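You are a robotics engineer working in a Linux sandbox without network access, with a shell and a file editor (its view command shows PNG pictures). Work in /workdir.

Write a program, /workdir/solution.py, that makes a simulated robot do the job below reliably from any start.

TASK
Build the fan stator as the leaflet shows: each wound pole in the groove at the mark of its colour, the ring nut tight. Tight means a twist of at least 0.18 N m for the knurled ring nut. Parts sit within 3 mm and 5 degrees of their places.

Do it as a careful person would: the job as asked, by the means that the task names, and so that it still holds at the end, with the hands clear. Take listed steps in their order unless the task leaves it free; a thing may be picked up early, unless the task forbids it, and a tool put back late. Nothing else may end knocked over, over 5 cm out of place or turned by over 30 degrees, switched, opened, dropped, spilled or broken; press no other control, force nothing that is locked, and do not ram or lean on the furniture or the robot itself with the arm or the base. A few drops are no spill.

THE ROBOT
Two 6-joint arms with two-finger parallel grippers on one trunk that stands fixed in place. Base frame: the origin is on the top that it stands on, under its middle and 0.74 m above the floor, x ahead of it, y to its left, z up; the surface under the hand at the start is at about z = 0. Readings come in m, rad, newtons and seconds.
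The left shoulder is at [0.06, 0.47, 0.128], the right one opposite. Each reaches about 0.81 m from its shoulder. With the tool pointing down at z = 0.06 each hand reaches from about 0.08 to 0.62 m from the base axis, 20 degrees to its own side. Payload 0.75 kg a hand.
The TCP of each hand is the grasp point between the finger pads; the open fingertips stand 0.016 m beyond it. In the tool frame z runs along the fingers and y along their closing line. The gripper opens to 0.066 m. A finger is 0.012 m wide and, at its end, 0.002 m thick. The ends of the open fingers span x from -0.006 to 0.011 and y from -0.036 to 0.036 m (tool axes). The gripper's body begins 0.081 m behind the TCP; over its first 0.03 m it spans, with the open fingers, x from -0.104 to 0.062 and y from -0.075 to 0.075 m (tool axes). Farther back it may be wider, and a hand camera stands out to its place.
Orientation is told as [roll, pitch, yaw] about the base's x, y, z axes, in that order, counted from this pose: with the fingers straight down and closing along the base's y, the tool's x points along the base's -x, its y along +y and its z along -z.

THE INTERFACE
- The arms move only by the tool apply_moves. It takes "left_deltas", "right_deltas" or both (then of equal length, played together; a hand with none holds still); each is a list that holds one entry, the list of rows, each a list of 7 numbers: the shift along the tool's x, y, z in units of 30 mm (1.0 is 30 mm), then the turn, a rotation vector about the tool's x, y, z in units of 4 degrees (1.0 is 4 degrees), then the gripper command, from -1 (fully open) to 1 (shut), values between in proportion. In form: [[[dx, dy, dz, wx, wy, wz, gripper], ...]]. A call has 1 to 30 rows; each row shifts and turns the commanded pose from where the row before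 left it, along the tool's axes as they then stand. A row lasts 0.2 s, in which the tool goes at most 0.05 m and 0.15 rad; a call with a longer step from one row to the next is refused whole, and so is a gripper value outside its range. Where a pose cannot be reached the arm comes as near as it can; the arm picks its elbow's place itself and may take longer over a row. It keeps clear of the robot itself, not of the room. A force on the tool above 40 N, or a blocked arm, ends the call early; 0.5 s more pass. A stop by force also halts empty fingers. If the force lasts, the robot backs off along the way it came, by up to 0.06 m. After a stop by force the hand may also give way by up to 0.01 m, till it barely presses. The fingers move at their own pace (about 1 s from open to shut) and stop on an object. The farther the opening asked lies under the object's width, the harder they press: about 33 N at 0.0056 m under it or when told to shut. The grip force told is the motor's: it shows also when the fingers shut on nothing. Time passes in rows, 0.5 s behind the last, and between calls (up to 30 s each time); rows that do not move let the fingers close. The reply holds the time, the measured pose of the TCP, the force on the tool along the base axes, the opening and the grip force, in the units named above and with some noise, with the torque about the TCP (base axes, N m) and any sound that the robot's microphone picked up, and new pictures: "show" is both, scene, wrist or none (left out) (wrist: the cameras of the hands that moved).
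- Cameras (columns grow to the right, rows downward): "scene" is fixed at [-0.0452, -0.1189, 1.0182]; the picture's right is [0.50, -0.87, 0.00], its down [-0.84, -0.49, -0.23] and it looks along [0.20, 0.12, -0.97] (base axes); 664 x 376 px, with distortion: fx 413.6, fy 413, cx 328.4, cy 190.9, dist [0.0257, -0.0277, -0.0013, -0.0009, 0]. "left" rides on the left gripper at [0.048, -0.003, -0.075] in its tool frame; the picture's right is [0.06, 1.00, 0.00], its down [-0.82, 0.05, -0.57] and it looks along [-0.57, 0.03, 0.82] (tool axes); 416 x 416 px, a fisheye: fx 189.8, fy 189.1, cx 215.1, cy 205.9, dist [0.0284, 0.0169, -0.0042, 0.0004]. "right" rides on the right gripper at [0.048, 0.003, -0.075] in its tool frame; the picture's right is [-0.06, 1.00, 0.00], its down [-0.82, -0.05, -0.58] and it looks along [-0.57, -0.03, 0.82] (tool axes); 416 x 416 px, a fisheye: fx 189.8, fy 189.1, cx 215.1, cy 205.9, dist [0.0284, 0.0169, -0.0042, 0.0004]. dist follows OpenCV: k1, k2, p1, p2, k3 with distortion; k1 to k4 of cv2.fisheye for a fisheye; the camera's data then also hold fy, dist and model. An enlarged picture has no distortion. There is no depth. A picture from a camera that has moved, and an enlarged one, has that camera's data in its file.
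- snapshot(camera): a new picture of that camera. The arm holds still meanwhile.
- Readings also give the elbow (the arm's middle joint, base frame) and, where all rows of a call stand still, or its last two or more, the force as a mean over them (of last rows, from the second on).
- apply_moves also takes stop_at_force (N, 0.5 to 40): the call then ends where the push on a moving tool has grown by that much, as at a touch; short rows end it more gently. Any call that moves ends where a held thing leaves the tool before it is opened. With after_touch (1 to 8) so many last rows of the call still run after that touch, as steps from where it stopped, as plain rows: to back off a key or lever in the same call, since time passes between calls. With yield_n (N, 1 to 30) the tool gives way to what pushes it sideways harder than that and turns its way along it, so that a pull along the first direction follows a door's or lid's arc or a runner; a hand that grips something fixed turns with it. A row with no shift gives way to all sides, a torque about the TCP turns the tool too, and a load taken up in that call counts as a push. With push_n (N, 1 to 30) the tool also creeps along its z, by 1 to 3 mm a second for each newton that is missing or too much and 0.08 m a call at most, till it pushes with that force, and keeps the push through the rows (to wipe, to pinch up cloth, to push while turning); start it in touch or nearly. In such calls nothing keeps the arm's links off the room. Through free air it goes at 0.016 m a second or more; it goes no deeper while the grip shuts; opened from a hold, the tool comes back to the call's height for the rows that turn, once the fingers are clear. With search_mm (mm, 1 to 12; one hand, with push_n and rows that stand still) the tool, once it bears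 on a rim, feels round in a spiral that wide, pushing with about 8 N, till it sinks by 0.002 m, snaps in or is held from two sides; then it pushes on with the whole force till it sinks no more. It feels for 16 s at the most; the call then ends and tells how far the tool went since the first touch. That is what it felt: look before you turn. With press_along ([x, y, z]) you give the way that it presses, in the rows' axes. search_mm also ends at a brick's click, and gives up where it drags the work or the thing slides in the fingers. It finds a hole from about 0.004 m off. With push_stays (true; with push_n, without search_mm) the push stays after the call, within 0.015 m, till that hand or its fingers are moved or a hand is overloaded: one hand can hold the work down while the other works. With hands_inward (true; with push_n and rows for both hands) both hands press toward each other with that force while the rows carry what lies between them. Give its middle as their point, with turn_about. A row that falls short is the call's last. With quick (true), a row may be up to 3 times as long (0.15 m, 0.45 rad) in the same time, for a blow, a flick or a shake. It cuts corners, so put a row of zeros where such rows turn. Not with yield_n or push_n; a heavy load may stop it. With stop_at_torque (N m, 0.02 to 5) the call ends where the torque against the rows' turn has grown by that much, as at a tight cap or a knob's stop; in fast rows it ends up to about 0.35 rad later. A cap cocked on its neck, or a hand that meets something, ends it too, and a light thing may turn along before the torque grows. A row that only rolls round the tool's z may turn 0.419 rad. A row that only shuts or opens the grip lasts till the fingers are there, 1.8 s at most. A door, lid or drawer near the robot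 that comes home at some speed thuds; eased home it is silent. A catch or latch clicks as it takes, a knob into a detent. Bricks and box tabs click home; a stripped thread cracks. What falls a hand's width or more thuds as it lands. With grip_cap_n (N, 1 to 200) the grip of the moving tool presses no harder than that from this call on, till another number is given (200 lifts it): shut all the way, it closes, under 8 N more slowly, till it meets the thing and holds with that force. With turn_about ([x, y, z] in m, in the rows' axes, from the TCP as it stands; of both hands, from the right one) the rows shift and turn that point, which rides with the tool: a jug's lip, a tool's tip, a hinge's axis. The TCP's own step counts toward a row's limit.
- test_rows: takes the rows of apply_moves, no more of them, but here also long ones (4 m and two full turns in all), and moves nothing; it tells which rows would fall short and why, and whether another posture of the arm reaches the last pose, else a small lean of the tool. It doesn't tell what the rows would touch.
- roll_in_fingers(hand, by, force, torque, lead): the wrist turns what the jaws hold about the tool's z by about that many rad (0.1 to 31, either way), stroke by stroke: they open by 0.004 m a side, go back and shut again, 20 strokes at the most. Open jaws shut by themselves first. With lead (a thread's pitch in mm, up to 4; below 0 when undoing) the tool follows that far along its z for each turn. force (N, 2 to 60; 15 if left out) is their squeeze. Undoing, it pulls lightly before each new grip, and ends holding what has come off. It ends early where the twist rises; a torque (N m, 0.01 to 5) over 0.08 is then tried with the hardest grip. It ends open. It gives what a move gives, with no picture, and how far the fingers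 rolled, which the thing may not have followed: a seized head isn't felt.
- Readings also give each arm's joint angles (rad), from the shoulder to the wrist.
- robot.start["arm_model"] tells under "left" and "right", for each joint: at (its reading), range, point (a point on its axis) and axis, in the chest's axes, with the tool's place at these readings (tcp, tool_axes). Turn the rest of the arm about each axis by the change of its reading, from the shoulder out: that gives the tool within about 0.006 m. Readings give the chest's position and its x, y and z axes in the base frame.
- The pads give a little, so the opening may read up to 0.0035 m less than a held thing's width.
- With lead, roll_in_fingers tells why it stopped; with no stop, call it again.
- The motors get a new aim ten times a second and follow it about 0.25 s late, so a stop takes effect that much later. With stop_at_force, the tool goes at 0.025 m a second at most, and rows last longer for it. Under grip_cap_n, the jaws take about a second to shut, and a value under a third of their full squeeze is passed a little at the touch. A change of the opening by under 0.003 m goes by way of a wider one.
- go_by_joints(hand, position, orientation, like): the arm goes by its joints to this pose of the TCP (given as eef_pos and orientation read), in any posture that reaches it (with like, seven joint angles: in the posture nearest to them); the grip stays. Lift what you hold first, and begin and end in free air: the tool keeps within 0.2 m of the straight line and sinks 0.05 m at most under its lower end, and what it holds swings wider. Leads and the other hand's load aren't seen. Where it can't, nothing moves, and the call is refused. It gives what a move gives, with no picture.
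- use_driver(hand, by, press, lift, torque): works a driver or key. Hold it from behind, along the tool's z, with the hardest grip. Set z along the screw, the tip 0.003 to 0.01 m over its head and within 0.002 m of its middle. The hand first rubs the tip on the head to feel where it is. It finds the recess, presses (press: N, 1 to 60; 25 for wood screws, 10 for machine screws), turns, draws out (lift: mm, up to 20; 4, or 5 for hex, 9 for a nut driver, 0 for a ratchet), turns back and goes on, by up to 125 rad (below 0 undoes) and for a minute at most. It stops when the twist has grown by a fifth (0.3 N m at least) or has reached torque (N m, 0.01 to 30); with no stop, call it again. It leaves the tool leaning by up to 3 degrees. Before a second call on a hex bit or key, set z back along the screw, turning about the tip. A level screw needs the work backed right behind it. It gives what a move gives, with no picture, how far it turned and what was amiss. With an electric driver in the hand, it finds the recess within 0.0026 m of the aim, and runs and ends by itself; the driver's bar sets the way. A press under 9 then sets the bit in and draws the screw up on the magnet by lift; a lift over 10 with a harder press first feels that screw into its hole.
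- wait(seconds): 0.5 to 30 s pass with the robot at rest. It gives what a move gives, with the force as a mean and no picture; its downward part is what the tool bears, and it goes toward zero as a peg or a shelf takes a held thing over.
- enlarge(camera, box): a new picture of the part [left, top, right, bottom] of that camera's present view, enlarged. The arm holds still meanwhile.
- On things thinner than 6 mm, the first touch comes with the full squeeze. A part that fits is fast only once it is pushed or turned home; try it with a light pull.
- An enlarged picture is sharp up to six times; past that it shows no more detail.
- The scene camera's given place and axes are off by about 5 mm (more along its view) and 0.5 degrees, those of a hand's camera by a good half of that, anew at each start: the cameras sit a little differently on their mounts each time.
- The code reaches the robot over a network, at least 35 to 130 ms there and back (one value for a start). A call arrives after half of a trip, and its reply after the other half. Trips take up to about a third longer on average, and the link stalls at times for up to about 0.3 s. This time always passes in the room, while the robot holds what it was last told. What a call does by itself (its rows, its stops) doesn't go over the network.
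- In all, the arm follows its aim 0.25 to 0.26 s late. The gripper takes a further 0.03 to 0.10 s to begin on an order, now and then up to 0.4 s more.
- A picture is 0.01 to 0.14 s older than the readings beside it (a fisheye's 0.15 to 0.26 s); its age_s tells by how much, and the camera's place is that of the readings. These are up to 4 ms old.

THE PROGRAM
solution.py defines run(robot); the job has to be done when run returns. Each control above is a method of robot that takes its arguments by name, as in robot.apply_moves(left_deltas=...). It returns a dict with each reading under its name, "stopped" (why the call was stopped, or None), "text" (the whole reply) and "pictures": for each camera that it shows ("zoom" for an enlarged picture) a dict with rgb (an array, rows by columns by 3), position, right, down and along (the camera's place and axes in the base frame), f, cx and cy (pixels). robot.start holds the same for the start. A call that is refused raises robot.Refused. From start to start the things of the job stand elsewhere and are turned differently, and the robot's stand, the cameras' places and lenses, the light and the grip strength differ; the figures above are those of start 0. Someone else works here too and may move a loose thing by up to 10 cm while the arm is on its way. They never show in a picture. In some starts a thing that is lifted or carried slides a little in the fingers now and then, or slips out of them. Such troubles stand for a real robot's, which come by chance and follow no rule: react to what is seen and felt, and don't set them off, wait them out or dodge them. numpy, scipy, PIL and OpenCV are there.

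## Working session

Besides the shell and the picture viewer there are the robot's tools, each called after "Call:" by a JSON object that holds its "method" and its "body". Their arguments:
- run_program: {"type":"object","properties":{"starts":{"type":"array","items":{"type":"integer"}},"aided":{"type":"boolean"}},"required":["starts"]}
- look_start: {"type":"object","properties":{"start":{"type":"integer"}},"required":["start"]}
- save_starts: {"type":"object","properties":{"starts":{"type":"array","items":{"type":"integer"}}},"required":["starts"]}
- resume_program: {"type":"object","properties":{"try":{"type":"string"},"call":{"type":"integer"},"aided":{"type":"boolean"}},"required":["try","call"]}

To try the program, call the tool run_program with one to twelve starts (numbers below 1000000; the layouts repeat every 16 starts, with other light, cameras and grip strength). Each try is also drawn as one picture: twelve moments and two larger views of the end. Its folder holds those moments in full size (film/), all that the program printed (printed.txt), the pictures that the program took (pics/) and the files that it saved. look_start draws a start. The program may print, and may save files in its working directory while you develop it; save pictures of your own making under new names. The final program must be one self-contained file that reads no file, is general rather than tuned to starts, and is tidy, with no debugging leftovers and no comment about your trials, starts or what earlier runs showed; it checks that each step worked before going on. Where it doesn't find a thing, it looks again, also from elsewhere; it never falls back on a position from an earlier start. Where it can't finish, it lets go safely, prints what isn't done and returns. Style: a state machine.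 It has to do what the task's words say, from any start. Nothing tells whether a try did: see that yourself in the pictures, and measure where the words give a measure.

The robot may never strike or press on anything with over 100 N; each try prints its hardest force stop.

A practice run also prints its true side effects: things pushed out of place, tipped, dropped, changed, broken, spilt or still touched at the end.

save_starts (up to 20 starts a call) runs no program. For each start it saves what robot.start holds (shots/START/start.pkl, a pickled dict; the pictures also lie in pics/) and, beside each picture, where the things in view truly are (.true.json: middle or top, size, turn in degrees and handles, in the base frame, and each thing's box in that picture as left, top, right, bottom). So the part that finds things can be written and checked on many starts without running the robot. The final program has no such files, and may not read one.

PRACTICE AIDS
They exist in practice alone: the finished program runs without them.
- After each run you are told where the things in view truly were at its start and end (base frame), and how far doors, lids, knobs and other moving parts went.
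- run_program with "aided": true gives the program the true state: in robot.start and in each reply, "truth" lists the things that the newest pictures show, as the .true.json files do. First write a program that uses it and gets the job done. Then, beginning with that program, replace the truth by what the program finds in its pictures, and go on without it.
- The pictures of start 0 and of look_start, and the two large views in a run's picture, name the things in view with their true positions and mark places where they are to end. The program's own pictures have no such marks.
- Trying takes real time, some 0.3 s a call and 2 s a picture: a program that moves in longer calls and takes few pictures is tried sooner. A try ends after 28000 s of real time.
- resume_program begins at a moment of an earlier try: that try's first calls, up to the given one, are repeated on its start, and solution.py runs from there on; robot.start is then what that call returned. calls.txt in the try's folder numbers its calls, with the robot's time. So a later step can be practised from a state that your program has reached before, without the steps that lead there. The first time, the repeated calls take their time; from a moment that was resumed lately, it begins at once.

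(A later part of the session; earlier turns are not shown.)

```bash
cd /workdir && cat src/g_*.py src/h_*.py
```

```text
# ---------------------------------------------------------------- what is on the bench, and what a hand may not touch

BOARD_TOP = 8 * MM
BOARD, PLATE = slab(-100, 100, 85, -20, 8), slab(-70, 70, 70, -20, 12)
# The leaflet's frame lies in the middle of its foot; it leans back along x.
LEAFLET = Shape([([(x, y, z) for x, z in ((-2, 0), (195, 0), (108, 268), (125, 268)) for y in (-212, 212)], NOTHING)], 1e4)
MAST = Shape([(prism(circle(52, 12), -20, 62), NOTHING), (prism(circle(38, 12), 0, 104), NOTHING),
              (np.vstack([prism(circle(23, 12), 89, 90), prism(circle(23, 12), 499, 500) - 145 * X]), NOTHING)], 1e4)
PEDESTAL = Shape([(prism(circle(112, 8), -20, 22), NOTHING), (prism(circle(62, 12), 0, 150), NOTHING)], 1e4)
# The wall, its window sill and the tins at the back, in a frame at the middle of the bench.
ROOM = Shape([(block(-900, 900, 100, 0, 1500) + 750 * Y, NOTHING), (block(-900, 150, 100, 433, 467) + 680 * Y, NOTHING),
              (block(320, 900, 900, 0, 130), NOTHING)], 1e4)


def box_points(xs, ys, zs, spacing):
    """Points on the faces of a box, all in mm."""
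    axes = [np.linspace(a, b, int((b - a) / spacing) + 2) for a, b in (xs, ys, zs)]
    points = np.array(list(itertools.product(*axes)))
    return points[((points == points.min(0)) | (points == points.max(0))).any(1)]


def finger_points():
    """Points round one finger, from its tip upward, in mm."""
    sections = np.array([(0, 5, 0, 1.5), (46, 23, 2, 20), (64, 31, 2, 22), (97, 23, 2, 23)], float)
    points = []
    for up in (0, 3, 7, 12, 18, 25, 33, 43, 54, 66, 80):
        half, inner, outer = (np.interp(up, sections[:, 0], column) for column in sections.T[1:])
        points += [(x, y, -up) for x in np.linspace(-half, half, 3 + int(half / 6)) for y in (inner, outer)]
    return np.array(points)


FINGER_POINTS = finger_points() * MM
BODY_POINTS = np.vstack([box_points((-27, 25), (-77, 77), (-121, -95), 20), box_points((33, 62), (-13, 13), (-106, -88), 16),
                         box_points((-124, -48), (-36, 36), (-164, -114), 27),
                         box_points((-48, 48), (-48, 48), (-246, -156), 50)]) * MM
ELBOW_POINTS = box_points((-20, 80), (-52, 52), (200, 322), 65) * MM


def hand_points(opening):
    """Points on a hand, in the tool's frame, and the room that each is to keep."""
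    finger = FINGER_POINTS + Y * opening / 2
    points = np.vstack([finger, finger * (1, -1, 1), BODY_POINTS])
    return points, np.minimum(1.5 * MM - 0.06 * points[:, 2], 8 * MM)


def rod_gap(points, start, end, radius):
    along = end - start
    share = np.clip(((points - start) * along).sum(-1) / (along * along).sum(-1), 0, 1)
    return norm(points - start - share[..., None] * along) - radius


class Part:
    """A pole, the ring or the nut: its pose on the bench, in the hand (hold) and on the hub (seat)."""

    def __init__(self, kind, frame, seen_from):
        self.kind, self.name, self.frame, self.seen_from = kind, NAMES[kind], frame, seen_from
        self.hold = self.seat = None

    @property
    def shape(self):
        return SHAPES[self.kind]

    @property
    def middle(self):
        return apply(self.frame, self.shape.centre)


class Bench:
    """The robot's map of the bench."""
    CELL = 4 * MM
    GRID = raster(330, CELL) + (0.25, 0, 4 * MM)

    def __init__(self, arms, hub):
        self.arms, self.hub, self.parts, self.boards = arms, hub, [], []
        self.plate = np.eye(4)
        self.centre_on_hub()
        self.green, self.pale, self.olive = np.zeros((3,) + self.GRID.shape[:2], np.float32)

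    def centre_on_hub(self):
        """Takes the hub's place as the middle of the bench, with the leaflet close behind it till that is seen."""
        self.middle = self.hub[:3, 3].copy()
        self.leaflet = shift(self.middle + 0.115 * X)

    def move_hub(self, hub):
        self.hub = hub
        for part in self.parts:
            if part.seat is not None:
                part.frame = hub @ part.seat

    def paint(self, view):
        """Notes from a wide picture where the bench is green, where a board or paper lies, and where the hub's plate."""
        sight = self.GRID - view.frame[:3, 3]
        pixels = view.project(self.GRID)
        weight = np.float32((norm(sight) < 0.55) * view.inside(pixels, 12) * (unit(sight)[..., 2] / norm(sight)) ** 2)
        (warm, yellow), light = cv2.split(sample(view.chroma, pixels)), sample(view.rgb[..., 1], pixels)
        green = (warm < -0.04) & (np.abs(yellow - 0.045) < 0.05) & (light > 35)
        grey = ~green & (np.abs(warm) < 0.04) & (light > 0.6 * np.median(np.r_[light[green & (weight > 0)], 100]))
        self.green += weight * green
        self.pale += weight * (grey & (np.abs(yellow) < 0.04))
        self.olive += weight * (~green & (np.abs(warm) < 0.04) & (np.abs(yellow - 0.07) < 0.04))

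    def rectangle(self, inside, outside, size, yaws, allowed):
        """The pose, and its score, at which a rectangle's rim best parts two kinds of cells."""
        local = raster(2 * int(norm(size) / 2 / self.CELL) + 11, self.CELL)
        found = []
        for yaw in yaws:
            beyond = (np.abs(local @ turn(Z * yaw))[..., :2] - np.array(size) / 2).max(-1)
            score = 0
            for cells, side in ((inside, -1), (outside, 1)):
                rim = np.clip(side * beyond / self.CELL + 0.5, 0, 1) * (np.abs(beyond) < 18 * MM)
                score = score + cv2.filter2D(cells, -1, np.float32(rim / rim.sum() / 2), borderType=cv2.BORDER_CONSTANT)
            score = np.where(allowed, score, -1)
            found.append((score.max(), yaw, *self.GRID.reshape(-1, 3)[score.argmax(), :2]))
        score, yaw, x, y = max(found)
        return pose(turn(Z * yaw), (x, y, 0)), score

    def shares(self):
        """For each cell, from -1 to 1, how green it is and how pale."""
        seen = np.maximum(self.green + self.pale + self.olive, 1e-3)
        return (2 * self.green / seen - 1) * (seen > 1e-3), (self.pale - self.green) / seen

    def outline_leaflet(self):
        green, offset = self.shares()[0], self.GRID - self.middle
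        ahead = (offset[..., 0] > 0.15) & (norm(offset) < 0.4)
        strip, score = self.rectangle(-green, green, (0.19, 0.42), np.arange(-24, 25, 1.5) * DEG, ahead)
        if score > 0.3:
            self.leaflet = strip @ shift(-0.095 * X)

    def outline_flats(self):
        (green, pale), offset = self.shares(), self.GRID - self.hub[:3, 3]
        plate = self.rectangle(-green, green, (0.14, 0.14), np.arange(0, 90, 3) * DEG, norm(offset) < 7 * MM)[0]
        self.plate = pose(self.hub[:3, :3].T @ plate[:3, :3])
        behind = apply(inverse(self.leaflet), self.GRID)
        pale[(behind[..., 0] > 0) & (np.abs(behind[..., 1]) < 0.21 + behind[..., 0])] = 0
        self.boards = []
        for _ in range(2):
            board, fit = self.rectangle(pale, -pale, (0.2, 0.17), np.arange(0, 180, 2) * DEG, norm(offset) < 0.45)
            if fit > 0.45:
                self.boards.append(board)
                pale[norm(self.GRID - board[:3, 3]) < 0.13] = 0

    def flats(self):
        return [(PLATE, self.hub @ self.plate)] + [(BOARD, board) for board in self.boards]

    def obstacles(self, but=None):
        """Shapes with their poses, other than the flat things that parts lie on."""
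        return ([(HUB, self.hub), (LEAFLET, self.leaflet), (ROOM, shift(self.middle)), (MAST, np.eye(4))]
                + [(PEDESTAL, shift(arm.shoulder * (1, 1, 0))) for arm in self.arms]
                + [(part.shape, part.frame) for part in self.parts if part is not but])

    def floor_gap(self, points):
        return np.min([points[..., 2]] + [shape.gap(apply(inverse(frame), points)) for shape, frame in self.flats()], 0)

    def gap(self, points, but=None):
        return np.min([shape.gap(apply(inverse(frame), points)) for shape, frame in self.obstacles(but)], 0)

    def clearance(self, arm, joints, opening, but=None, load=None, floor=0.0, alone=False):
        """For each posture, the room to spare round the arm and the load's points.

        The floor counts as raised by floor; alone leaves the other arm out, as if it were parked.
        """
        upper, fore, tcp = arm.links(joints)
        tool = tcp @ shift(arm.tips)
        local, room = hand_points(opening)
        if load is not None:
            local, room = np.vstack([local, load]), np.r_[room, np.full(len(load), 3 * MM)]
        hand = local @ tool[:, :3, :3].swapaxes(1, 2) + tool[:, None, :3, 3]
        elbow = arm.shoulder + (upper @ UPPER_ARM)[:, None]
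        outer = hand[:, (local[:, 2] < -0.07) & (local[:, 2] > -0.17)]
        own = np.minimum(rod_gap(outer, elbow, elbow + 0.22 * fore[:, None, :, 2], 0.022),
                         rod_gap(outer, arm.shoulder, elbow, 0.045))
        bracket = arm.shoulder + ELBOW_POINTS @ upper.swapaxes(1, 2)
        forearm = elbow + np.linspace(0.06, 0.26, 5)[:, None] * fore[:, None, :, 2]
        points = np.concatenate([hand, bracket, forearm], 1)
        room = np.r_[room, np.full(len(ELBOW_POINTS), 8 * MM), np.full(5, 0.022)]
        gaps = [self.gap(points, but), self.floor_gap(points - floor * Z)]
        for other in self.arms:
            if other is not arm and not alone:
                axes, _, end = other.links(other.joints)
                chain = other.shoulder, other.shoulder + axes @ UPPER_ARM, *apply(end, [-HAND * Z, -0.05 * Z])
                gaps += [rod_gap(points, a, b, radius) for a, b, radius in zip(chain, chain[1:], (0.07, 0.06, 0.13))]
        return np.minimum((np.min(gaps, 0) - room).min(1), own.min(1))

    def route(self, arm, goal):
        """Postures that take the arm and its load clear of everything to the goal, or None."""
        part = arm.load
        load = part and apply(part.hold, part.shape.corners[::4])
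        opening = max(arm.opening, arm.opening_asked)

        def spare(joints):
            return self.clearance(arm, joints, opening, part, load, floor=0.045)

        def passable(a, b):
            joints = np.linspace(a, b, int(np.abs(b - a) @ (14, 14, 12, 7, 7, 4)) + 3)
            need = np.minimum(0.012, np.minimum(*(end - 2 * MM + 0.06 * np.abs(joints - q).max(1) for q, end in ends)))
            return all((spare(joints[k::3]) > need[k::3]).all() for k in (1, 2, 0))

        start = arm.joints
        ends = list(zip((start, goal), spare(np.array([start, goal]))))
        if passable(start, goal):
            return [goal]
        chance = np.random.default_rng(0)
        upward = np.array([0, -0.6, -0.4, 0, 0.5, 0])
        reached = [[start], [goal]]
        for size in np.linspace(0.1, 0.9, 60):
            via = start + (goal - start) * chance.uniform(-0.1, 1.1, 6) + size * (upward + chance.normal(0, 0.5, 6))
            if not arm.allows(via) or spare(via[None])[0] < 0.012:
                continue
            for side in (0, 1):
                if passable(reached[side][0], via):
                    for far in reached[1 - side][:5]:
                        if passable(via, far):
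                            way = [far, via, goal] if side else [via, far, goal]
                            return [q for q in way[:2] if q is not start and q is not goal] + [goal]
                    reached[side].append(via)
        return None
# ---------------------------------------------------------------- keeping the map true

class Lookout:
    """Looks through the cameras and enters what they show in the map."""

    def __init__(self, bench):
        self.bench, self.poles = bench, PoleFinder()

    def screens(self, eye, point, but=None):
        """What may hide the surroundings of the point from the camera."""
        to_camera = inverse(eye.camera)
        return eye.screens() + [(part.shape, to_camera @ part.frame) for part in self.bench.parts
                                if part is not but and norm(part.middle - point) < 0.11]

    def sight_hub(self, eye):
        """The hub's pose in the camera's frame, or None; it may be some centimetres from where the map has it."""
        view = eye.close_up(self.bench.hub[:3, 3], 0.09)
        frame = view and hub_by_marks(view, inverse(view.frame) @ self.bench.hub)
        if frame is None:
            return None
        fit = Fit(view, HUB, screens=self.screens(eye, self.bench.hub[:3, 3]))
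        frame = fit.refine(frame)
        return frame if fit.quality > 0.3 and (view.frame @ frame)[2, 2] > np.cos(12 * DEG) else None

    def search_hub(self, eye):
        """Finds the hub anywhere in the middle of the bench; returns whether it did."""
        before = self.bench.hub
        view = eye.close_up(before[:3, 3], 0.24)
        if view is None:
            return False
        guess = guess_hub(view, before[:3, 3])
        self.bench.move_hub(max((guess @ pose(turn(Z * 120 * DEG * k)) for k in range(3)), key=lambda f: f[:, 0] @ before[:, 0]))
        seen = self.sight_hub(eye)
        if seen is None:
            self.bench.move_hub(before)
            return False
        hub, lens = eye.camera @ seen, eye.camera[:3, 3]
        foot = lens + (hub[:3, 3] - lens) * lens[2] / (lens[2] - hub[2, 3])
        self.bench.move_hub(pose(swing(hub[:3, 2], Z) @ hub[:3, :3], foot))
        return True

    def spot_hub(self, eye):
        """Finds a hub that has been pushed aside; returns whether it did."""
        seen = self.sight_hub(eye)
        if seen is not None:
            self.bench.move_hub(eye.camera @ seen)
        return seen is not None

    def track_hub(self, eye):
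        """Corrects the hub's pose from a close picture; returns whether the hub is about where it was."""
        view = eye.close_up(apply(self.bench.hub, DISC_TOP * Z), 0.076)
        if view is None:
            return False
        fit = Fit(view, HUB, screens=self.screens(eye, self.bench.hub[:3, 3]))
        frame = fit.slide(inverse(view.frame) @ self.bench.hub, 7 * MM)
        frame = fit.refine(frame, (9, 6, 4, 3, 2, 2), (0.004, 0.02))
        if fit.quality > 0.35:
            self.bench.move_hub(view.frame @ frame)
        return fit.quality > 0.35

    def part_fit(self, eye, part):
        """A fit for a close picture of the part, and the reaches that narrow it down; None where it's out of sight."""
        view = eye.close_up(part.middle, part.shape.radius + 7 * MM)
        if view is None:
            return None, None
        screens = self.screens(eye, part.middle, part)
        if part.shape is POLE:
            screens.append((HUB_CORE, inverse(view.frame) @ self.bench.hub))
        scale = view.focus[0] / norm(part.middle - view.frame[:3, 3]) * MM
        return Fit(view, part.shape, part.kind, screens), np.maximum(np.array([2, 1.5, 1.1, 0.8, 0.55, 0.4, 0.35]) * scale, 1.5)

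    def track(self, eye, part, slack=(0.01, 0.2)):
        """Corrects a part's pose from a close picture; returns whether the part is about where it was."""
        fit, reaches = self.part_fit(eye, part)
        if fit is None:
            return False
        frame = fit.refine(fit.slide(inverse(eye.camera) @ part.frame, 6 * MM), reaches, slack)
        if fit.quality > 0.25:
            part.frame = eye.camera @ frame
        return fit.quality > 0.25

    def track_load(self, arm, doubt=0.2 * MM):
        """Measures how the part sits in the fingers; returns whether it showed there.

        It counts as unmoved, but for the doubt, unless it fits clearly better when pivoted or slid between the pads.
        """
        part = arm.load
        fit, reaches = self.part_fit(arm, part)
        tool, pads = inverse(arm.camera) @ arm.tool, apply(inverse(part.hold), -3 * MM * Z)
        frame = tool @ part.hold
        found = [(fit.refine(frame, reaches[1:], (doubt, doubt / 0.05), pads), fit.quality)]
        found.append((fit.refine(fit.slide(frame, 6 * MM), reaches, (0.004, 0.2), pads), 0.8 * fit.quality))
        if max(score for _, score in found) < 0.33:
            for angle in (-8, 8, -17, 17, -28, 28, -42, 42):
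                pivoted = nudged(frame, np.r_[0, 0, 0, tool[:3, 1] * angle * DEG], pads)
                found.append((fit.refine(fit.slide(pivoted, 3 * MM), reaches, (0.002, 0.2), pads), 0.75 * fit.quality))
        frame, score = max(found, key=lambda pair: pair[1])
        if score > 0.2:
            part.hold = inverse(tool) @ frame
            part.frame = arm.tool @ part.hold
        return score > 0.2

    def examine(self, eye, kind, point, known=None):
        """The pose of a part of this kind that lies near the point, or None."""
        view = eye.close_up(point, SHAPES[kind].radius + 12 * MM)
        if view is None:
            return None
        if kind in MARKS:
            frame, score = self.poles.find(view, kind, point, known)
            convincing = score > 0.8
        else:
            frame, score = find_round(view, SHAPES[kind], point, known)
            convincing = score > 0.32
        return frame if convincing and -0.015 < apply(frame, SHAPES[kind].corners)[:, 2].min() < 0.075 else None

    def revisit(self, eye, part):
        """Examines a loose part anew; returns whether it is still there."""
        frame = self.examine(eye, part.kind, part.middle, part.frame)
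        others = [other.middle for other in self.bench.parts if other is not part]
        if frame is None or any(norm(apply(frame, part.shape.centre) - middle) < 20 * MM for middle in others):
            return self.track(eye, part)
        part.frame, part.seen_from = frame, norm(part.middle - eye.camera[:3, 3])
        return True

    def check_on(self, eye, part):
        """Brings the map up to date for a loose part and its surroundings."""
        near = [other for other in self.bench.parts
                if other is not part and other.seat is None and norm(other.middle - part.middle) < 0.075]
        if not self.revisit(eye, part):
            self.bench.parts.remove(part)
        for other in near:
            self.revisit(eye, other)
        self.look(eye, 0.3)

    def strays(self, view, kind, reach):
        """Places on the bench where the picture has this kind's colour and the map has nothing."""
        bench, lens = self.bench, view.frame[:3, 3]
        mask = np.uint8((view.share(kind) > 0.5) & (norm(view.chroma) > 0.095))
        known = [apply(part.frame, part.shape.centre + (part.shape.corners - part.shape.centre) * 1.2) for part in bench.parts]
        known += [apply(bench.hub, mark + raster(3, 12 * MM).reshape(-1, 3)) for mark in MARK_PLACES]
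        for corners in known:
            if apply(inverse(view.frame), corners)[:, 2].min() > 0:
                cv2.fillConvexPoly(mask, cv2.convexHull(view.project(corners).round().astype(np.int32)), 0)
        _, _, stats, middles = cv2.connectedComponentsWithStats(cv2.morphologyEx(mask, cv2.MORPH_CLOSE, np.ones((3, 3))))
        places = []
        for area, pixel in sorted(zip(stats[1:, cv2.CC_STAT_AREA], middles[1:]), key=lambda blob: -blob[0])[:60]:
            ray = view.ray(pixel)
            distance = (SHAPES[kind].centre[2] + 4 * MM - lens[2]) / min(ray[2], -1e-3)
            point = lens + distance * ray
            to_leaflet = inverse(bench.leaflet)
            printed = LEAFLET.cast(apply(to_leaflet, lens), (to_leaflet[:3, :3] @ ray)[None])[0][0] < distance + 0.04
            if (distance < reach and 70 < area * (distance / view.focus[0] / MM) ** 2 < 4000 and not printed
                    and (np.abs(point - bench.middle)[:2] < (0.36, 0.62)).all()):
                places.append(point)
        return places

    def look(self, eye, reach=0.45):
        """Takes a wide picture and examines whatever the map doesn't explain or knows only from afar."""
        view, parts = eye.snapshot(), self.bench.parts
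        if isinstance(eye, Arm):
            self.bench.paint(view)
        for part in parts:
            if part.seat is None and part.hold is None and norm(part.middle - view.frame[:3, 3]) < part.seen_from - 0.12:
                self.revisit(eye, part)
        for kind in SHAPES:
            tried = []
            for point in self.strays(view, kind, reach):
                if any(norm((point - other)[:2]) < 28 * MM for other in tried + [part.middle for part in parts]):
                    continue
                tried.append(point)
                frame = self.examine(eye, kind, point)
                if frame is not None:
                    self.enter(view, Part(kind, frame, norm(point - view.frame[:3, 3])))
        return view

    def enter(self, view, new):
        """Adds a part; where that makes one too many, the one that has left its place goes."""
        parts = self.bench.parts
        if any(norm(part.middle - new.middle) < 20 * MM for part in parts):
            return
        alike = [part for part in parts if part.kind == new.kind]
        if len(alike) == LEAFLET_STEPS.count(new.kind):
            share = view.share(new.kind)

            def presence(part):
                pixels = view.project(part.middle + raster(12, 3 * MM))
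                return sample(share, pixels).mean() + 0.1 * (1 - view.inside(pixels).mean()) + 0.3 * norm(part.middle - new.middle)

            parts.remove(min(alike, key=lambda part: presence(part) + (part.hold is not None)))
        parts.append(new)

    def missing(self):
        kinds = [part.kind for part in self.bench.parts]
        return [kind for kind in SHAPES if kinds.count(kind) < LEAFLET_STEPS.count(kind)]
```

```bash
cd /workdir && cat src/i_*.py
```

```text
# ---------------------------------------------------------------- choosing grasps and moves

DRAW_BACK, HOVER, LIFT = 25 * MM, 40 * MM, 60 * MM
# How far above its seat each part leaves the fingers, and at what height it first meets the hub.
LET_GO = {POLE: 0.0, RING: 6.5 * MM, NUT: 13.5 * MM}
FIRST_TOUCH = {POLE: 20 * MM, RING: 25 * MM, NUT: 15 * MM}
RING_SEAT, NUT_SEAT = HUB_TOP, HUB_TOP + 10 * MM

# A grasp's frame is the tool's in the part's; only a firm one serves for fitting the part to the hub.
Grasp = collections.namedtuple("Grasp", "frame width opening cost firm")
# A move takes the part to its seat, given in the hub's frame, or else to a stand on the bench.
Move = collections.namedtuple("Move", "cost arm part grasp stand seat")


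def grasps_of(shape, centre, width, tilts, reaches, firm_tilt=-1):
    """Grasps that close along the y of the frame centre, tilted about it, by (depth, rise, cost) of the fingertips."""
    grasps = []
    for flip, tilt, (depth, rise, extra), margin in itertools.product((0, np.pi), tilts, reaches, (14 * MM, 8 * MM)):
        frame = centre @ pose(turn(Y * tilt * DEG), rise * MM * Z) @ tool_down(flip, -depth * MM * Z)
        opening = min(width + margin, WIDEST)
        points = apply(inverse(frame), shape.points)
        if all(fingers(gap).gap(points).min() > 1.4 * MM for gap in (width + 4 * MM, opening)):
            firm = abs(tilt) <= firm_tilt and rise == 0
            if firm and shape is NUT:
                frame = frame @ shift(FINGERTIPS * X)
            awkward = min(abs(tilt), 45) / 100 + 0.6 * (margin < 10 * MM) + 0.5 * (shape is POLE and firm and flip > 0)
            grasps.append(Grasp(frame, width, opening, extra + awkward, firm))
    return grasps


def all_grasps():
    """A pole is held by its terminal block or, only to shift it, over its height; ring and nut by their rims."""
    terminal, tilts = shift(np.array([47.4, 0, 38]) * MM), range(-90, 91, 15)
    reaches = [(5.5, 0, 0), (3, 0, 0.2), (3, 2.5, 0.5), (0, 1.5, 0.8), (2, 5, 1.0)]
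    pole = (grasps_of(POLE, terminal, 11.6 * MM, tilts, reaches, firm_tilt=30)
            + grasps_of(POLE, terminal @ pose(turn(Z * 90 * DEG)), 14 * MM, tilts, reaches)
            + grasps_of(POLE, pose(turn(X * 90 * DEG), np.array([46.5, 0, 22.5]) * MM), 45 * MM, range(0, 360, 15),
                        [(3, 0, 0), (0, 0, 0.3)]))
    ring, nut = [], []
    for across in (turn(Z * yaw * DEG) for yaw in range(0, 180, 20)):
        ring += grasps_of(RING, pose(across, RING.centre), 54 * MM, (0, -15, 15, -30, 30), [(2, 0, 0), (0, 0, 0.4)], 15)
        nut += grasps_of(NUT, pose(across, NUT.centre), 27.8 * MM, (0, -30, 30, -55, 55), [(3, 0, 0), (0, 0, 0.4)], 0)
    return {POLE: pole, RING: ring, NUT: nut}


def stages(tool):
    """The tool's frames at a grasp, drawn back from it, hovering over it, and with the part lifted."""
    back = tool @ shift(-DRAW_BACK * Z)
    return np.stack([tool, back, shift(HOVER * Z) @ back, shift(LIFT * Z) @ tool], -3)


def resting(shape, up, yaw, spot):
    """The pose of a shape that rests on the spot with this direction of its own upward."""
    rotation = turn(Z * yaw) @ swing(up, Z)
    return pose(rotation, spot - rotation @ shape.centre * (1, 1, 0) - Z * (shape.corners @ up).min())


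def spun_like(frame, other):
    """The pose of a round part, spun about its own axis to be most like the other."""
    return pose(swing(other[:3, 2], frame[:3, 2]) @ other[:3, :3], frame[:3, 3])


def centred(hold, grasp):
    """A part's pose in the tool's frame once the closing fingers have pushed it to their middle."""
    return shift(-Y * apply(hold, grasp.frame[:3, 3])[1]) @ hold


class Planner:
    """Finds the next move: to the seat if one grasp serves at both ends, else by way of a stand on the bench."""

    def __init__(self, bench, arms):
        self.bench, self.arms, self.grasps = bench, arms, all_grasps()
        self.failed = []

    def seats(self, kind):
        """The free places of this kind, each as the list of its poses in the hub's frame."""
        if kind not in MARKS:
            return [[pose(turn(Z * yaw * DEG), Z * (RING_SEAT if kind == COPPER else NUT_SEAT)) for yaw in range(0, 360, 30)]]
        taken = [part.seat for part in self.bench.parts if part.seat is not None]
        grooves = [pose(turn(Z * PITCH * k), DISC_TOP * Z) for k in range(MARKS.index(kind), GROOVES, 3)]
        return [[groove] for groove in grooves if not any(np.allclose(groove, seat) for seat in taken)]

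    def stands(self, part, ups=(Z,)):
        """Poses in which the part can be put down on a free and flat spot, and what speaks against each."""
        bench = self.bench
        spots = (raster(31, 25 * MM) + bench.middle * (1, 1, 0)).reshape(-1, 3)
        spots = spots[(spots[:, 0] > 0.06) & (spots[:, 0] < bench.middle[0] + 0.12)]
        rim = np.array(circle(part.shape.radius + 4 * MM, 12)) @ np.eye(2, 3)
        heights = 20 * MM - bench.floor_gap(spots[:, None] + rim + 20 * MM * Z)
        spots[:, 2] = heights.max(1)
        room = bench.gap(spots + 20 * MM * Z, part) - part.shape.radius
        chosen = (np.ptp(heights, axis=1) < 0.5 * MM) & (room > 12 * MM)
        costs = 2 * norm(spots - part.middle) + 2 * norm(spots - bench.middle) + 30 * np.maximum(0.04 - room, 0)
        turns = np.array([resting(part.shape, up, yaw * DEG, np.zeros(3)) for up in ups for yaw in range(0, 360, 30)])
        frames = np.repeat(turns[None], chosen.sum(), 0)
        frames[..., :3, 3] += spots[chosen, None]
        return frames.reshape(-1, 4, 4), np.repeat(costs[chosen], len(turns))

    def efforts(self, arm, frames, grasps):
        """For each pose of a part and each grasp, how awkward it is for the arm; infinite where out of reach."""
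        tools = np.asarray(frames)[:, None] @ np.reshape([grasp.frame for grasp in grasps], (-1, 4, 4))
        lean = np.arccos(np.clip(-tools[..., 2, 2], -1, 1))
        costs = np.full(lean.shape, np.inf)
        near = (lean < 62 * DEG) & (norm(tools[..., :3, 3] - arm.shoulder) < 0.82)
        joints = arm.solve(stages(tools[near]))
        room = np.minimum(joints - arm.limits[0], arm.limits[1] - joints).min((1, 2))
        usable = (room > 0.03) & (np.ptp(joints, axis=1).max(1) < 0.7)
        costs[near] = np.where(usable, 1.5 * lean[near] ** 2 + 3 * np.maximum(0.3 - room, 0), np.inf)
        return costs

    def crowding(self, arm, part, frame, grasp, placing=False):
        """How little room the hand has for this grasp of the part at this pose; infinite where it has none."""
        joints = arm.solve(stages(frame @ grasp.frame))
        floor = np.clip(self.bench.floor_gap(apply(frame, part.shape.corners)).min(), -4 * MM, 2 * MM)
        opening = min(grasp.opening, grasp.width + 8 * MM) if placing else grasp.opening
        spare = self.bench.clearance(arm, joints, opening, part, floor=floor, alone=True)
        return np.inf if spare.min() < 0 or spare[2:].min() < 4 * MM else max(0, 1 - spare.min() / (5 * MM))

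    def allows(self, arm, part, frame, grasp):
        return np.isfinite(self.efforts(arm, [frame], [grasp])[0, 0]) and np.isfinite(self.crowding(arm, part, frame, grasp))

    def repeats(self, arm, tool):
        """How often the arm has failed at about this frame of the tool."""
        return sum(one is arm and norm(difference(tool, other) * np.repeat([15, 1], 3)) < 0.4 for one, other in self.failed)

    def picks(self, arm, part, frame, firm):
        """The best grasps, with their costs, by which the arm can take the part from this pose."""
        grasps = [grasp for grasp in self.grasps[part.shape] if grasp.firm or not firm]
        costs = self.efforts(arm, [frame], grasps)[0] + [grasp.cost for grasp in grasps]
        picks, served = [], []
        for index in np.argsort(costs)[:np.isfinite(costs).sum()]:
            grasp = grasps[index]
            key = tuple(grasp.frame[:3, :3].round(2).ravel())
            cost = np.inf if key in served else costs[index] + self.crowding(arm, part, frame, grasp)
            if np.isfinite(cost):
                served.append(key)
                picks.append((cost + 1.5 * self.repeats(arm, frame @ grasp.frame), grasp))
        return picks

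    def transfers(self, arm, part, picks, goals, costs=0.0):
        """Yields cost, grasp and the goal's number for the ways to put the part down, the likely best first."""
        totals = self.efforts(arm, goals, [grasp for _, grasp in picks]) + [cost for cost, _ in picks] + np.reshape(costs, (-1, 1))
        for index in np.argsort(totals, axis=None)[:min(np.isfinite(totals).sum(), 400)]:
            goal, pick = np.unravel_index(index, totals.shape)
            cost = totals[goal, pick] + self.crowding(arm, part, goals[goal], picks[pick][1], placing=True)
            if np.isfinite(cost):
                yield cost, picks[pick][1], goal

    def release_poses(self, part, seats):
        return self.bench.hub @ shift(LET_GO[part.shape] * Z) @ np.array(seats)

    def direct(self, part, frame, places):
        """For each place, the best move of the part from this pose to it, or None."""
        picks = [(arm, self.picks(arm, part, frame, True)) for arm in self.arms]
        moves = []
        for seats in places:
            ways = [Move(cost, arm, part, grasp, None, seats[goal]) for arm, own in picks for cost, grasp, goal in
                    itertools.islice(self.transfers(arm, part, own, self.release_poses(part, seats)), 3)]
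            moves.append(min(ways, key=lambda move: move.cost, default=None))
        return moves

    def staged(self, part, frame, places):
        """A move to an upright stand from which the part can go straight to one of the places, or None."""
        stands, costs = self.stands(part)
        firm = [grasp for grasp in self.grasps[part.shape] if grasp.firm and grasp.cost < 0.9]
        ends = self.release_poses(part, sum(places, []))
        costs += np.min([(self.efforts(arm, stands, firm) + self.efforts(arm, ends, firm).min(0)
                          + [grasp.cost for grasp in firm]).min(1) for arm in self.arms], 0)
        return self.aside(part, frame, stands, costs, lambda stand: any(self.direct(part, stand, places)))

    def aside(self, part, frame, stands, costs, leads_on):
        """The best move to one of the stands that passes the test, or None."""
        moves = []
        for arm in self.arms:
            tried = []
            for cost, grasp, goal in self.transfers(arm, part, self.picks(arm, part, frame, False), stands, costs):
                if len(tried) == 8:
                    break
                if all(norm(difference(stands[goal], other) * np.repeat([20, 1], 3)) > 0.9 for other in tried):
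                    tried.append(stands[goal])
                    if leads_on(stands[goal]):
                        moves.append(Move(cost, arm, part, grasp, stands[goal], None))
                        break
        return min(moves, key=lambda move: move.cost, default=None)

    def any_stand(self, arm, part, grasp):
        """A stand, upright if may be, for a part that the arm holds by this grasp, or None."""
        for ups in ((Z,), POLE_RESTS[1:] if part.shape is POLE else ()):
            if len(ups):
                stands, costs = self.stands(part, ups)
                for _, _, goal in self.transfers(arm, part, [(0, grasp)], stands, costs):
                    if not self.repeats(arm, stands[goal] @ grasp.frame):
                        return stands[goal]
        return None

    def next_move(self, parts):
        """The next move toward the hub for one of these parts, all of one kind, or None."""
        places = self.seats(parts[0].kind)
        table = [self.direct(part, part.frame, places) for part in parts]
        pairings = [[row[k] for row, k in zip(table, order)] for order in itertools.permutations(range(len(places)), len(parts))]
        moves = min(pairings, key=lambda pairing: sum(move.cost if move else 8 for move in pairing))
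        if any(moves):
            return min(filter(None, moves), key=lambda move: move.cost)
        for part in parts:
            move = self.staged(part, part.frame, places)
            if move:
                return move
        for part in parts:
            stands, costs = self.stands(part, POLE_RESTS if part.shape is POLE else (Z,))
            move = self.aside(part, part.frame, stands, costs, lambda stand: self.staged(part, stand, places))
            if move:
                return move
        return None
```

```bash
cd /workdir && cat src/m_*.py
```

```text
# ---------------------------------------------------------------- the job

# Places that the survey looks at, from the middle of the bench and mirrored for the right side.
SURVEY_PLACES = [(0.10, 0.25), (-0.13, 0.20), (0.0, 0.40), (-0.1, 0.0), (0.22, 0.35), (-0.25, 0.3), (0.05, 0.1)]
# The last joint's angle at the start of a stroke on the nut, and the stroke's length (rad).
STROKE_START, STROKE = -2.7, 5.4
# The twist (N m) that the nut is to get beyond the wrist's own friction; 0.18 counts as tight.
TIGHT = 0.28
MOST_TRIES = 16


class Job:
    """A state machine: each state is a method that returns the next state, or None at the end."""

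    def __init__(self, robot):
        self.robot, self.scene = robot, Eye(robot, "scene")
        self.arms = [Arm(robot, side) for side in ("left", "right")]
        self.bench = Bench(self.arms, shift(0.25 * X))
        self.lookout, self.planner = Lookout(self.bench), None
        self.chance = np.random.default_rng(0)
        self.busy = list(self.arms)
        self.move, self.resume = None, self.find_hub
        self.tries = self.fittings = self.strokes = self.searches = 0
        self.tight = self.hub_lost = False

    def step(self, state):
        try:
            return state()
        except (Halted, self.robot.Refused) as trouble:
            print("An arm was held up:", trouble)
            self.tries += 1
            return self.recover if self.tries < MOST_TRIES else self.give_up("the arms are held up again and again")

    # ------------------------------------------------------------ moves

    def reach(self, arm, frames, costs=0.0):
        """Takes the arm to the nearest of these tool frames that it can get to; returns whether there was one."""
        joints = arm.solve(np.array(frames))
        costs = np.where(arm.allows(joints), costs + np.abs(joints - arm.joints) @ (1, 1, 1, 0.4, 0.4, 0.25), np.inf)
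        order = np.argsort(costs)[:min(80, np.isfinite(costs).sum())]
        if len(order):
            order = order[self.bench.clearance(arm, joints[order], WIDEST, arm.load, floor=0.05) > 0.01]
        return any(self.travel(arm, joints[index]) for index in order[:3])

    def travel(self, arm, joints):
        way = arm.allows(joints, -0.06) and self.bench.route(arm, joints)
        if way:
            arm.follow(way)
        return bool(way)

    def park(self, arm):
        places = [tool_down(yaw * DEG, (0.34, arm.outward * y, 0.19)) for y in (0.42, 0.36) for yaw in range(-180, 180, 45)]
        parked = self.reach(arm, places, np.repeat([0, 1], 8))
        if parked and arm in self.busy:
            self.busy.remove(arm)
        return parked

    def take_turn(self, arm):
        """Clears the middle of the bench for this arm."""
        for other in self.busy[:]:
            if other is not arm and other in self.arms:
                self.park(other)
        if arm and arm not in self.busy:
            self.busy.append(arm)

    def overlook(self, arm, point, distance, whim=0.0):
        """Aims the hand's camera at the point from above; the whim makes it pick another side each time."""
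        leans = np.array([(0, 20), (0, 5), (0, 35), (0, -10), (20, 20), (-20, 20)])
        frames = arm.sightlines(point, distance, leans)
        self.take_turn(arm)
        arm.opening_asked = WIDEST
        slant = np.tile(norm(leans - leans[0]) / 30, len(frames) // len(leans))
        return self.reach(arm, frames, slant + whim * self.chance.random(len(frames)))

    def nearest_arm(self, point):
        return min(self.arms, key=lambda arm: norm(arm.shoulder - point))

    def withdraw(self, arm, opening):
        """Opens the fingers, draws them back from the part and raises the hand."""
        arm.let_go(opening)
        for frame in stages(arm.tool)[1:3]:
            arm.glide(frame, 0.008, free=False)

    def sight_load(self, doubt=0.2 * MM):
        """Measures how the part sits in the hand; returns whether it is there and held as it was taken."""
        arm = self.move.arm
        return self.move.grasp.width - arm.opening < 6 * MM and self.lookout.track_load(arm, doubt)

    # ------------------------------------------------------------ getting to know the place

    def find_hub(self):
        right = self.arms[1]
        for arm in self.arms:
            arm.synchronise()
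        found = self.lookout.search_hub(self.scene)
        for attempt in range(4):
            if not found:
                self.bench.middle[1] = -0.1
                self.overlook(right, self.bench.hub[:3, 3] - 0.05 * Y * attempt, 0.33, attempt)
                found = self.lookout.search_hub(right) or self.lookout.search_hub(self.scene)
        if not found:
            return self.give_up("the hub stand was not found")
        self.bench.centre_on_hub()
        self.resume = self.clear_arms
        return self.clear_arms

    def clear_arms(self):
        for arm in self.arms[::-1] + self.arms[1:]:
            if arm in self.busy:
                self.park(arm)
        for arm in self.busy:
            print(f"The {arm.name} arm has no room to unfold and stays where it is.")
        self.arms = [arm for arm in self.arms if arm not in self.busy]
        self.resume = self.calibrate
        return self.calibrate if self.arms else self.give_up("no arm can move")

    def calibrate(self):
        calibration = Calibration(self.bench.arms, self.bench.hub)
        for arm in self.arms:
            self.take_turn(arm)
            leans = np.array(list(itertools.product((-20, 0, 20), (-5, 15, 35))))
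            visited, count, tips_found = [], 0, False
            while count < 6 and len(visited) < 12:
                frames = arm.sightlines(apply(self.bench.hub, DISC_TOP * Z), 0.24 if count else 0.27, leans)
                apart = [norm((arm.solve(frames) - joints) * (2, 2, 2, 1, 1, 0.5)) for joints in visited]
                if not self.reach(arm, frames, -6 * np.min(apart, 0) if visited else 0):
                    break
                visited.append(arm.joints)
                seen = self.lookout.sight_hub(arm)
                if seen is not None:
                    calibration.add(arm, seen)
                    self.bench.hub = calibration.hub
                    count += 1
                if count >= 4:
                    self.bench.paint(arm.snapshot())
                    tips_found = arm.find_fingertips() if count == 6 or not tips_found else True
            if count < 3:
                return self.give_up(f"the {arm.name} camera could not be calibrated")
        self.bench.centre_on_hub()
        self.bench.outline_leaflet()
        self.planner, self.resume = Planner(self.bench, self.arms), self.survey
        return self.survey

    def survey(self):
        for number, (x, y) in enumerate(SURVEY_PLACES):
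            for side in (-1, 1) if number % 2 == 0 else (1, -1):
                point = self.bench.middle + (x, side * y, 0)
                arm = self.nearest_arm(point)
                wanted = self.lookout.missing() or (number < 2 and not self.searches)
                if wanted and self.overlook(arm, point, 0.3, self.searches):
                    self.lookout.look(arm)
        self.bench.outline_leaflet()
        self.bench.outline_flats()
        self.searches += 1
        self.resume = self.choose
        return self.choose

    def refind_hub(self):
        """Looks from several sides for a hub stand that is no longer where it was."""
        self.tries += 1
        for whim in range(4):
            if whim == 1:
                self.take_turn(None)
                self.lookout.search_hub(self.scene)
            arm = self.nearest_arm(self.bench.hub[:3, 3])
            if self.overlook(arm, self.bench.hub[:3, 3], 0.28, whim) and (self.lookout.spot_hub(arm) or
                                                                         self.lookout.search_hub(arm) and self.lookout.spot_hub(arm)):
                self.hub_lost = False
                self.lookout.look(arm)
                return self.choose
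        return self.give_up("the hub stand is no longer to be found")

    # ------------------------------------------------------------ fetching a part

    def choose(self):
        if self.hub_lost:
            return self.refind_hub
        parts = self.bench.parts
        seated = collections.Counter(part.kind for part in parts if part.seat is not None)
        kind = next((kind for kind in LEAFLET_STEPS if seated[kind] < LEAFLET_STEPS.count(kind)), None)
        if kind is None:
            return self.inspect if self.tight else self.visit_nut
        self.tries += 1
        loose = [part for part in parts if part.kind == kind and part.seat is None]
        if self.tries > MOST_TRIES:
            return self.give_up(f"a {NAMES[kind]} could not be " + ("brought to the hub" if loose else "found"))
        if not loose:
            self.tries += 3
            return self.survey
        self.move, self.fittings = self.planner.next_move(loose), 0
        if self.move:
            return self.approach
        self.tries += 3
        for part in loose:
            arm = self.nearest_arm(part.middle)
            if self.overlook(arm, part.middle, 0.2, 1.5):
                self.lookout.check_on(arm, part)
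        return self.choose

    def approach(self):
        _, arm, part, grasp, _, _ = self.move
        self.take_turn(arm)
        arm.opening_asked = grasp.opening
        planned = part.frame @ grasp.frame
        if not self.travel(arm, arm.solve(stages(planned)[2])):
            self.planner.failed.append((arm, planned))
            return self.choose
        self.lookout.check_on(arm, part)
        if part not in self.bench.parts:
            return self.choose
        if part.shape is not POLE:
            part.frame = spun_like(part.frame, planned @ inverse(grasp.frame))
        moved = difference(part.frame @ grasp.frame, planned)
        unchanged = norm(moved[:3]) < 18 * MM and norm(moved[3:]) < 12 * DEG
        return self.grasp if unchanged and self.planner.allows(arm, part, part.frame, grasp) else self.choose

    def grasp(self):
        _, arm, part, grasp, _, _ = self.move
        arm.glide(stages(part.frame @ grasp.frame)[1])
        planned = part.frame @ grasp.frame
        if not self.lookout.track(arm, part) or norm(difference(part.frame @ grasp.frame, planned)[:3]) > 9 * MM:
            arm.glide(shift(HOVER * Z) @ arm.tool)
            return self.choose
        arm.close_in(part.frame @ grasp.frame)
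        arm.grip(0, grip_cap_n=200)
        if not -4.5 * MM < arm.opening - grasp.width < 3 * MM:
            self.planner.failed.append((arm, planned))
            self.withdraw(arm, grasp.opening)
            return self.choose
        arm.take(part, centred(inverse(arm.tool) @ part.frame, grasp))
        arm.glide(shift(LIFT * Z) @ arm.tool, 0.008)
        if not self.sight_load(1.5 * MM):
            self.planner.failed.append((arm, planned))
            return self.put_aside
        return self.carry if self.move.stand is None else self.set_down

    def lose(self):
        """Looks for a part that has slipped out of the fingers."""
        _, arm, part, grasp, _, _ = self.move
        print(f"The {part.name} has slipped out of the fingers.")
        self.bench.parts.remove(part)
        arm.let_go(grasp.opening)
        arm.rise_to(0.11)
        arm.grip(WIDEST)
        self.lookout.look(arm)
        for point in (part.middle, self.bench.middle):
            if self.lookout.missing() and self.overlook(arm, point * (1, 1, 0), 0.26):
                self.lookout.look(arm)
        return self.choose

    def put_aside(self):
        """Lifts a part that can't go where it was meant to, and finds a stand for it."""
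        arm, part = self.move.arm, self.move.part
        if arm.opening < 1 * MM:
            return self.lose
        self.tries += 1
        arm.rise_to(arm.tool[2, 3] + SHAFT_TOP + 5 * MM - apply(part.frame, part.shape.corners)[:, 2].min())
        self.sight_load()
        stand = self.planner.any_stand(arm, part, self.move.grasp._replace(frame=inverse(part.hold)))
        if stand is None or self.tries > MOST_TRIES:
            return self.give_up(f"the {part.name} could not be put down")
        self.move = self.move._replace(stand=stand, seat=None)
        return self.set_down

    def set_down(self):
        _, arm, part, grasp, stand, _ = self.move
        if not self.travel(arm, arm.solve(shift(LIFT * Z) @ stand @ inverse(part.hold))):
            self.planner.failed.append((arm, stand @ inverse(part.hold)))
            return self.put_aside
        if not self.sight_load() and arm.opening < 1 * MM:
            return self.lose
        self.lookout.look(arm, 0.25)
        if self.bench.gap(apply(stand, part.shape.corners), part).min() < 4 * MM:
            return self.put_aside
        arm.glide(shift(8 * MM * Z) @ stand @ inverse(part.hold))
        arm.press(3)
        self.withdraw(arm, min(grasp.opening, grasp.width + 12 * MM))
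        self.lookout.check_on(arm, part)
        return self.choose

    # ------------------------------------------------------------ fitting a part to the hub

    def aim(self, height):
        """The tool's frame that puts the held part this far above its seat."""
        part = self.move.part
        play = 0.5 * MM * X * (part.shape is POLE)
        return self.bench.hub @ self.move.seat @ shift(play + height * Z) @ inverse(part.hold)

    def misfit(self, part, seat):
        """How far a part's inner end lies beside its seat, how far above it, and by what angle it is off."""
        frame = inverse(self.bench.hub @ seat) @ part.frame
        if part.shape is not POLE:
            return norm(frame[:2, 3]), frame[2, 3], np.arccos(min(frame[2, 2], 1))
        off = apply(frame, DOVETAIL) - DOVETAIL
        return norm(off[:2] - (0.4 * MM, 0)), off[2], norm(turn_vector(frame[:3, :3]))

    def measure(self):
        """Measures hub and held part from one place; returns whether both are as the move needs them."""
        arm = self.move.arm
        self.hub_lost = not self.lookout.track_hub(arm) and not self.lookout.spot_hub(arm)
        return not self.hub_lost and self.sight_load()

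    def carry(self):
        arm, part = self.move.arm, self.move.part
        height = LET_GO[part.shape] + LIFT
        if part.shape is NUT:
            ahead = arm.solve(self.aim(height))[5] * arm.signs[5] - STROKE_START
            self.move = self.move._replace(seat=self.move.seat @ pose(turn(Z * np.nan_to_num(ahead))))
        return self.align if self.travel(arm, arm.solve(self.aim(height))) and self.measure() else self.put_aside

    def align(self):
        """Brings the part over its seat, till the pictures show it there."""
        arm, part = self.move.arm, self.move.part
        self.fittings += 1
        height = FIRST_TOUCH[part.shape] + 12 * MM
        if self.fittings > 4 or not arm.allows(arm.solve(np.array([self.aim(height), self.aim(0)])), -0.06).all():
            return self.put_aside
        if norm((self.aim(height) - arm.tool)[:2, 3]) > 6 * MM:
            arm.rise_to(self.aim(LET_GO[part.shape] + LIFT)[2, 3])
            arm.glide(self.aim(LET_GO[part.shape] + LIFT))
        arm.glide(self.aim(height), 0.008)
        for _ in range(4):
            if not self.measure():
                return self.put_aside
            beside, _, angle = self.misfit(part, self.move.seat)
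            if beside < 1.2 * MM and angle < 2 * DEG:
                break
            arm.land(self.aim(height), 0.8 * MM)
        return self.lower

    def lower(self):
        """Lets the part down till it bears, feels for the opening if need be, and measures how deep it went."""
        arm, part = self.move.arm, self.move.part
        touch, deep = FIRST_TOUCH[part.shape], LET_GO[part.shape] + 2 * MM
        arm.glide(self.aim(touch + 2.5 * MM), 0.004)
        arm.press(3.5, rows=14 if part.shape is POLE else 6)
        for pushes_left in range(3, -1, -1):
            if not self.measure():
                return self.put_aside
            beside, height, angle = self.misfit(part, self.move.seat)
            if height < deep and beside < 1.8 * MM and angle < (3 if part.shape is NUT else 7) * DEG:
                return self.start_nut if part.shape is NUT else self.release
            if part.shape is NUT or beside > 3.5 * MM or angle > 7 * DEG or not pushes_left:
                break
            if height > touch - 3.5 * MM:
                if pushes_left < 3:
                    break
                arm.press(4, rows=3, search_mm=3)
            elif part.shape is RING:
                arm.glide(shift((LET_GO[RING] - height) * Z) @ arm.tool, 0.004, free=False)
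            else:
                arm.press(8 - pushes_left, rows=12)
        arm.rise_to(arm.tool[2, 3] + touch + 12 * MM - height)
        return self.align

    def release(self):
        _, arm, part, grasp, _, seat = self.move
        self.withdraw(arm, min(grasp.width + 10 * MM, WIDEST))
        if not self.is_seated(arm, part, seat):
            self.lookout.check_on(arm, part)
            return self.choose
        part.frame, part.seat, self.tries = self.bench.hub @ seat, seat, 0
        return self.choose

    def is_seated(self, arm, part, seat):
        if not self.lookout.track_hub(arm):
            return False
        part.frame = self.bench.hub @ seat
        if not self.lookout.track(arm, part, (0.002, 0.03)):
            return False
        beside, height, angle = self.misfit(part, seat)
        return beside < 2 * MM and abs(height) < 2.5 * MM and angle < 4.5 * DEG

    # ------------------------------------------------------------ screwing the nut down

    @property
    def nut(self):
        return next(part for part in self.bench.parts if part.kind == BRASS)

    def start_nut(self):
        """Turns the nut onto the thread before it is let go for the first time."""
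        arm, nut = self.move.arm, self.move.part
        arm.grip(0, grip_cap_n=12)
        arm.roll(STROKE_START + STROKE - arm.joints[5] * arm.signs[5], 0.3, push_n=3)
        arm.synchronise()
        arm.let_go(40 * MM)
        nut.seat, self.strokes = inverse(self.bench.hub) @ nut.frame, 0
        return self.screw

    def visit_nut(self):
        """Comes back to a nut that is on the shaft but not yet tight."""
        arm = self.move.arm
        self.take_turn(arm)
        arm.opening_asked = 40 * MM
        if not self.travel(arm, arm.solve(shift(HOVER * Z) @ self.over_nut())):
            raise Halted("there is no way to the nut")
        self.lookout.track_hub(arm)
        self.lookout.track(arm, self.nut)
        arm.glide(self.over_nut(), 0.008, free=False)
        return self.screw

    def over_nut(self):
        """The tool's frame at the start of a stroke: the last joint's axis is the nut's, the fingertips clear the ring."""
        arm, foot = self.move.arm, self.nut.frame[:3, 3]
        height = max(foot[2] + 2.5 * MM, apply(self.bench.hub, NUT_SEAT * Z)[2] + 3.5 * MM) - foot[2]
        upright = pose(self.bench.hub[:3, :3], foot) @ tool_down(0, height * Z)
        offset = shift(arm.tips * (1, 1, 0))
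        ahead = arm.solve(upright @ offset)[5] * arm.signs[5] - STROKE_START
        return upright @ pose(turn(-Z * ahead)) @ offset

    def screw(self):
        """One stroke: back with open fingers, a look at the nut, and forward under a light grip."""
        arm, nut = self.move.arm, self.nut
        self.strokes += 1
        arm.let_go(40 * MM)
        arm.roll(STROKE_START - arm.joints[5] * arm.signs[5], 0.41)
        seen = self.lookout.track_hub(arm) and self.lookout.track(arm, nut)
        beside, height, angle = self.misfit(nut, shift(NUT_SEAT * Z))
        idle = self.strokes > 3 + (FIRST_TOUCH[NUT] - height) / (0.8 * MM)
        if not seen or beside > 2.5 * MM or angle > 8 * DEG or (idle and height > 11 * MM):
            print("The ring nut has not caught the thread.")
            nut.seat = None
            self.withdraw(arm, 40 * MM)
            self.lookout.check_on(arm, nut)
            return self.choose
        if idle:
            return self.give_up("the ring nut does not go down")
        nut.seat = inverse(self.bench.hub) @ nut.frame
        arm.close_in(self.over_nut())
        arm.grip(0, grip_cap_n=10)
        stopped = arm.roll(STROKE - 1.0 * (height < 2.2 * MM), 0.3, stop_at_torque=0.12)
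        return self.tighten if stopped and height < 3 * MM else self.screw

    def tighten(self):
        """Grips hard and turns in small steps till the wrist feels the twist."""
        arm = self.move.arm
        arm.grip(0, grip_cap_n=200)
        twist = 0.0
        for _ in range(30):
            if arm.joints[5] * arm.signs[5] > STROKE_START + STROKE + 0.2 or arm.opening < 24 * MM:
                break
            arm.roll(0.02 if twist > 0.1 else 0.05, 0.05)
            twist = arm.torque[2] - 0.06
            if twist > TIGHT:
                self.tight = True
                arm.synchronise()
                self.withdraw(arm, 42 * MM)
                self.nut.seat = shift(NUT_SEAT * Z)
                return self.inspect
        arm.synchronise()
        return self.screw

    # ------------------------------------------------------------ ends

    def inspect(self):
        """Looks the finished stator over and clears the hands away."""
        arm = self.move.arm
        faults = self.bench.parts[:]
        for whim in range(3):
            if faults and self.overlook(arm, apply(self.bench.hub, HUB_TOP * Z), 0.17, whim) and self.lookout.track_hub(arm):
                faults = [part for part in faults if not self.sits(arm, part)]
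        self.park(arm)
        for part in faults:
            print(f"Not done: a {part.name} does not show on its seat.")
        if not faults:
            print("The stator is built and the ring nut is tight.")
        return None

    def sits(self, arm, part):
        seen = self.lookout.track(arm, part)
        beside, height, angle = self.misfit(part, part.seat)
        part.frame = self.bench.hub @ part.seat
        return seen and np.hypot(beside, height) < 3 * MM and angle < 5 * DEG

    def recover(self):
        """Gets the hands back into free air after a stop."""
        for arm in self.busy:
            if arm.load:
                return self.put_aside
            if arm in self.arms and arm.tool[2, 3] < 0.1:
                if arm.opening_asked < arm.opening:
                    arm.let_go(min(arm.opening + 10 * MM, WIDEST))
                arm.rise_to(0.1)
        return self.resume

    def give_up(self, reason):
        """Lets go of what is held, clears the hands away and tells what is left to do."""
        for arm in self.arms:
            with contextlib.suppress(Halted, self.robot.Refused):
                if arm.load:
                    arm.press(3)
                    arm.press(3)
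                if arm.tool[2, 3] < 0.1 or arm.load:
                    arm.let_go(min(arm.opening + 12 * MM, WIDEST))
                    arm.rise_to(arm.tool[2, 3] + 0.06)
                self.park(arm)
        left = collections.Counter(NAMES[kind] for kind in LEAFLET_STEPS)
        left.subtract(part.name for part in self.bench.parts if part.seat is not None)
        print(f"Not done, because {reason}. Still to fit:", ", ".join(left.elements()) or "nothing", "- the nut is not tight.")
        return None


def run(robot):
    job = Job(robot)
    state = job.find_hub
    while state:
        state = job.step(state)
```

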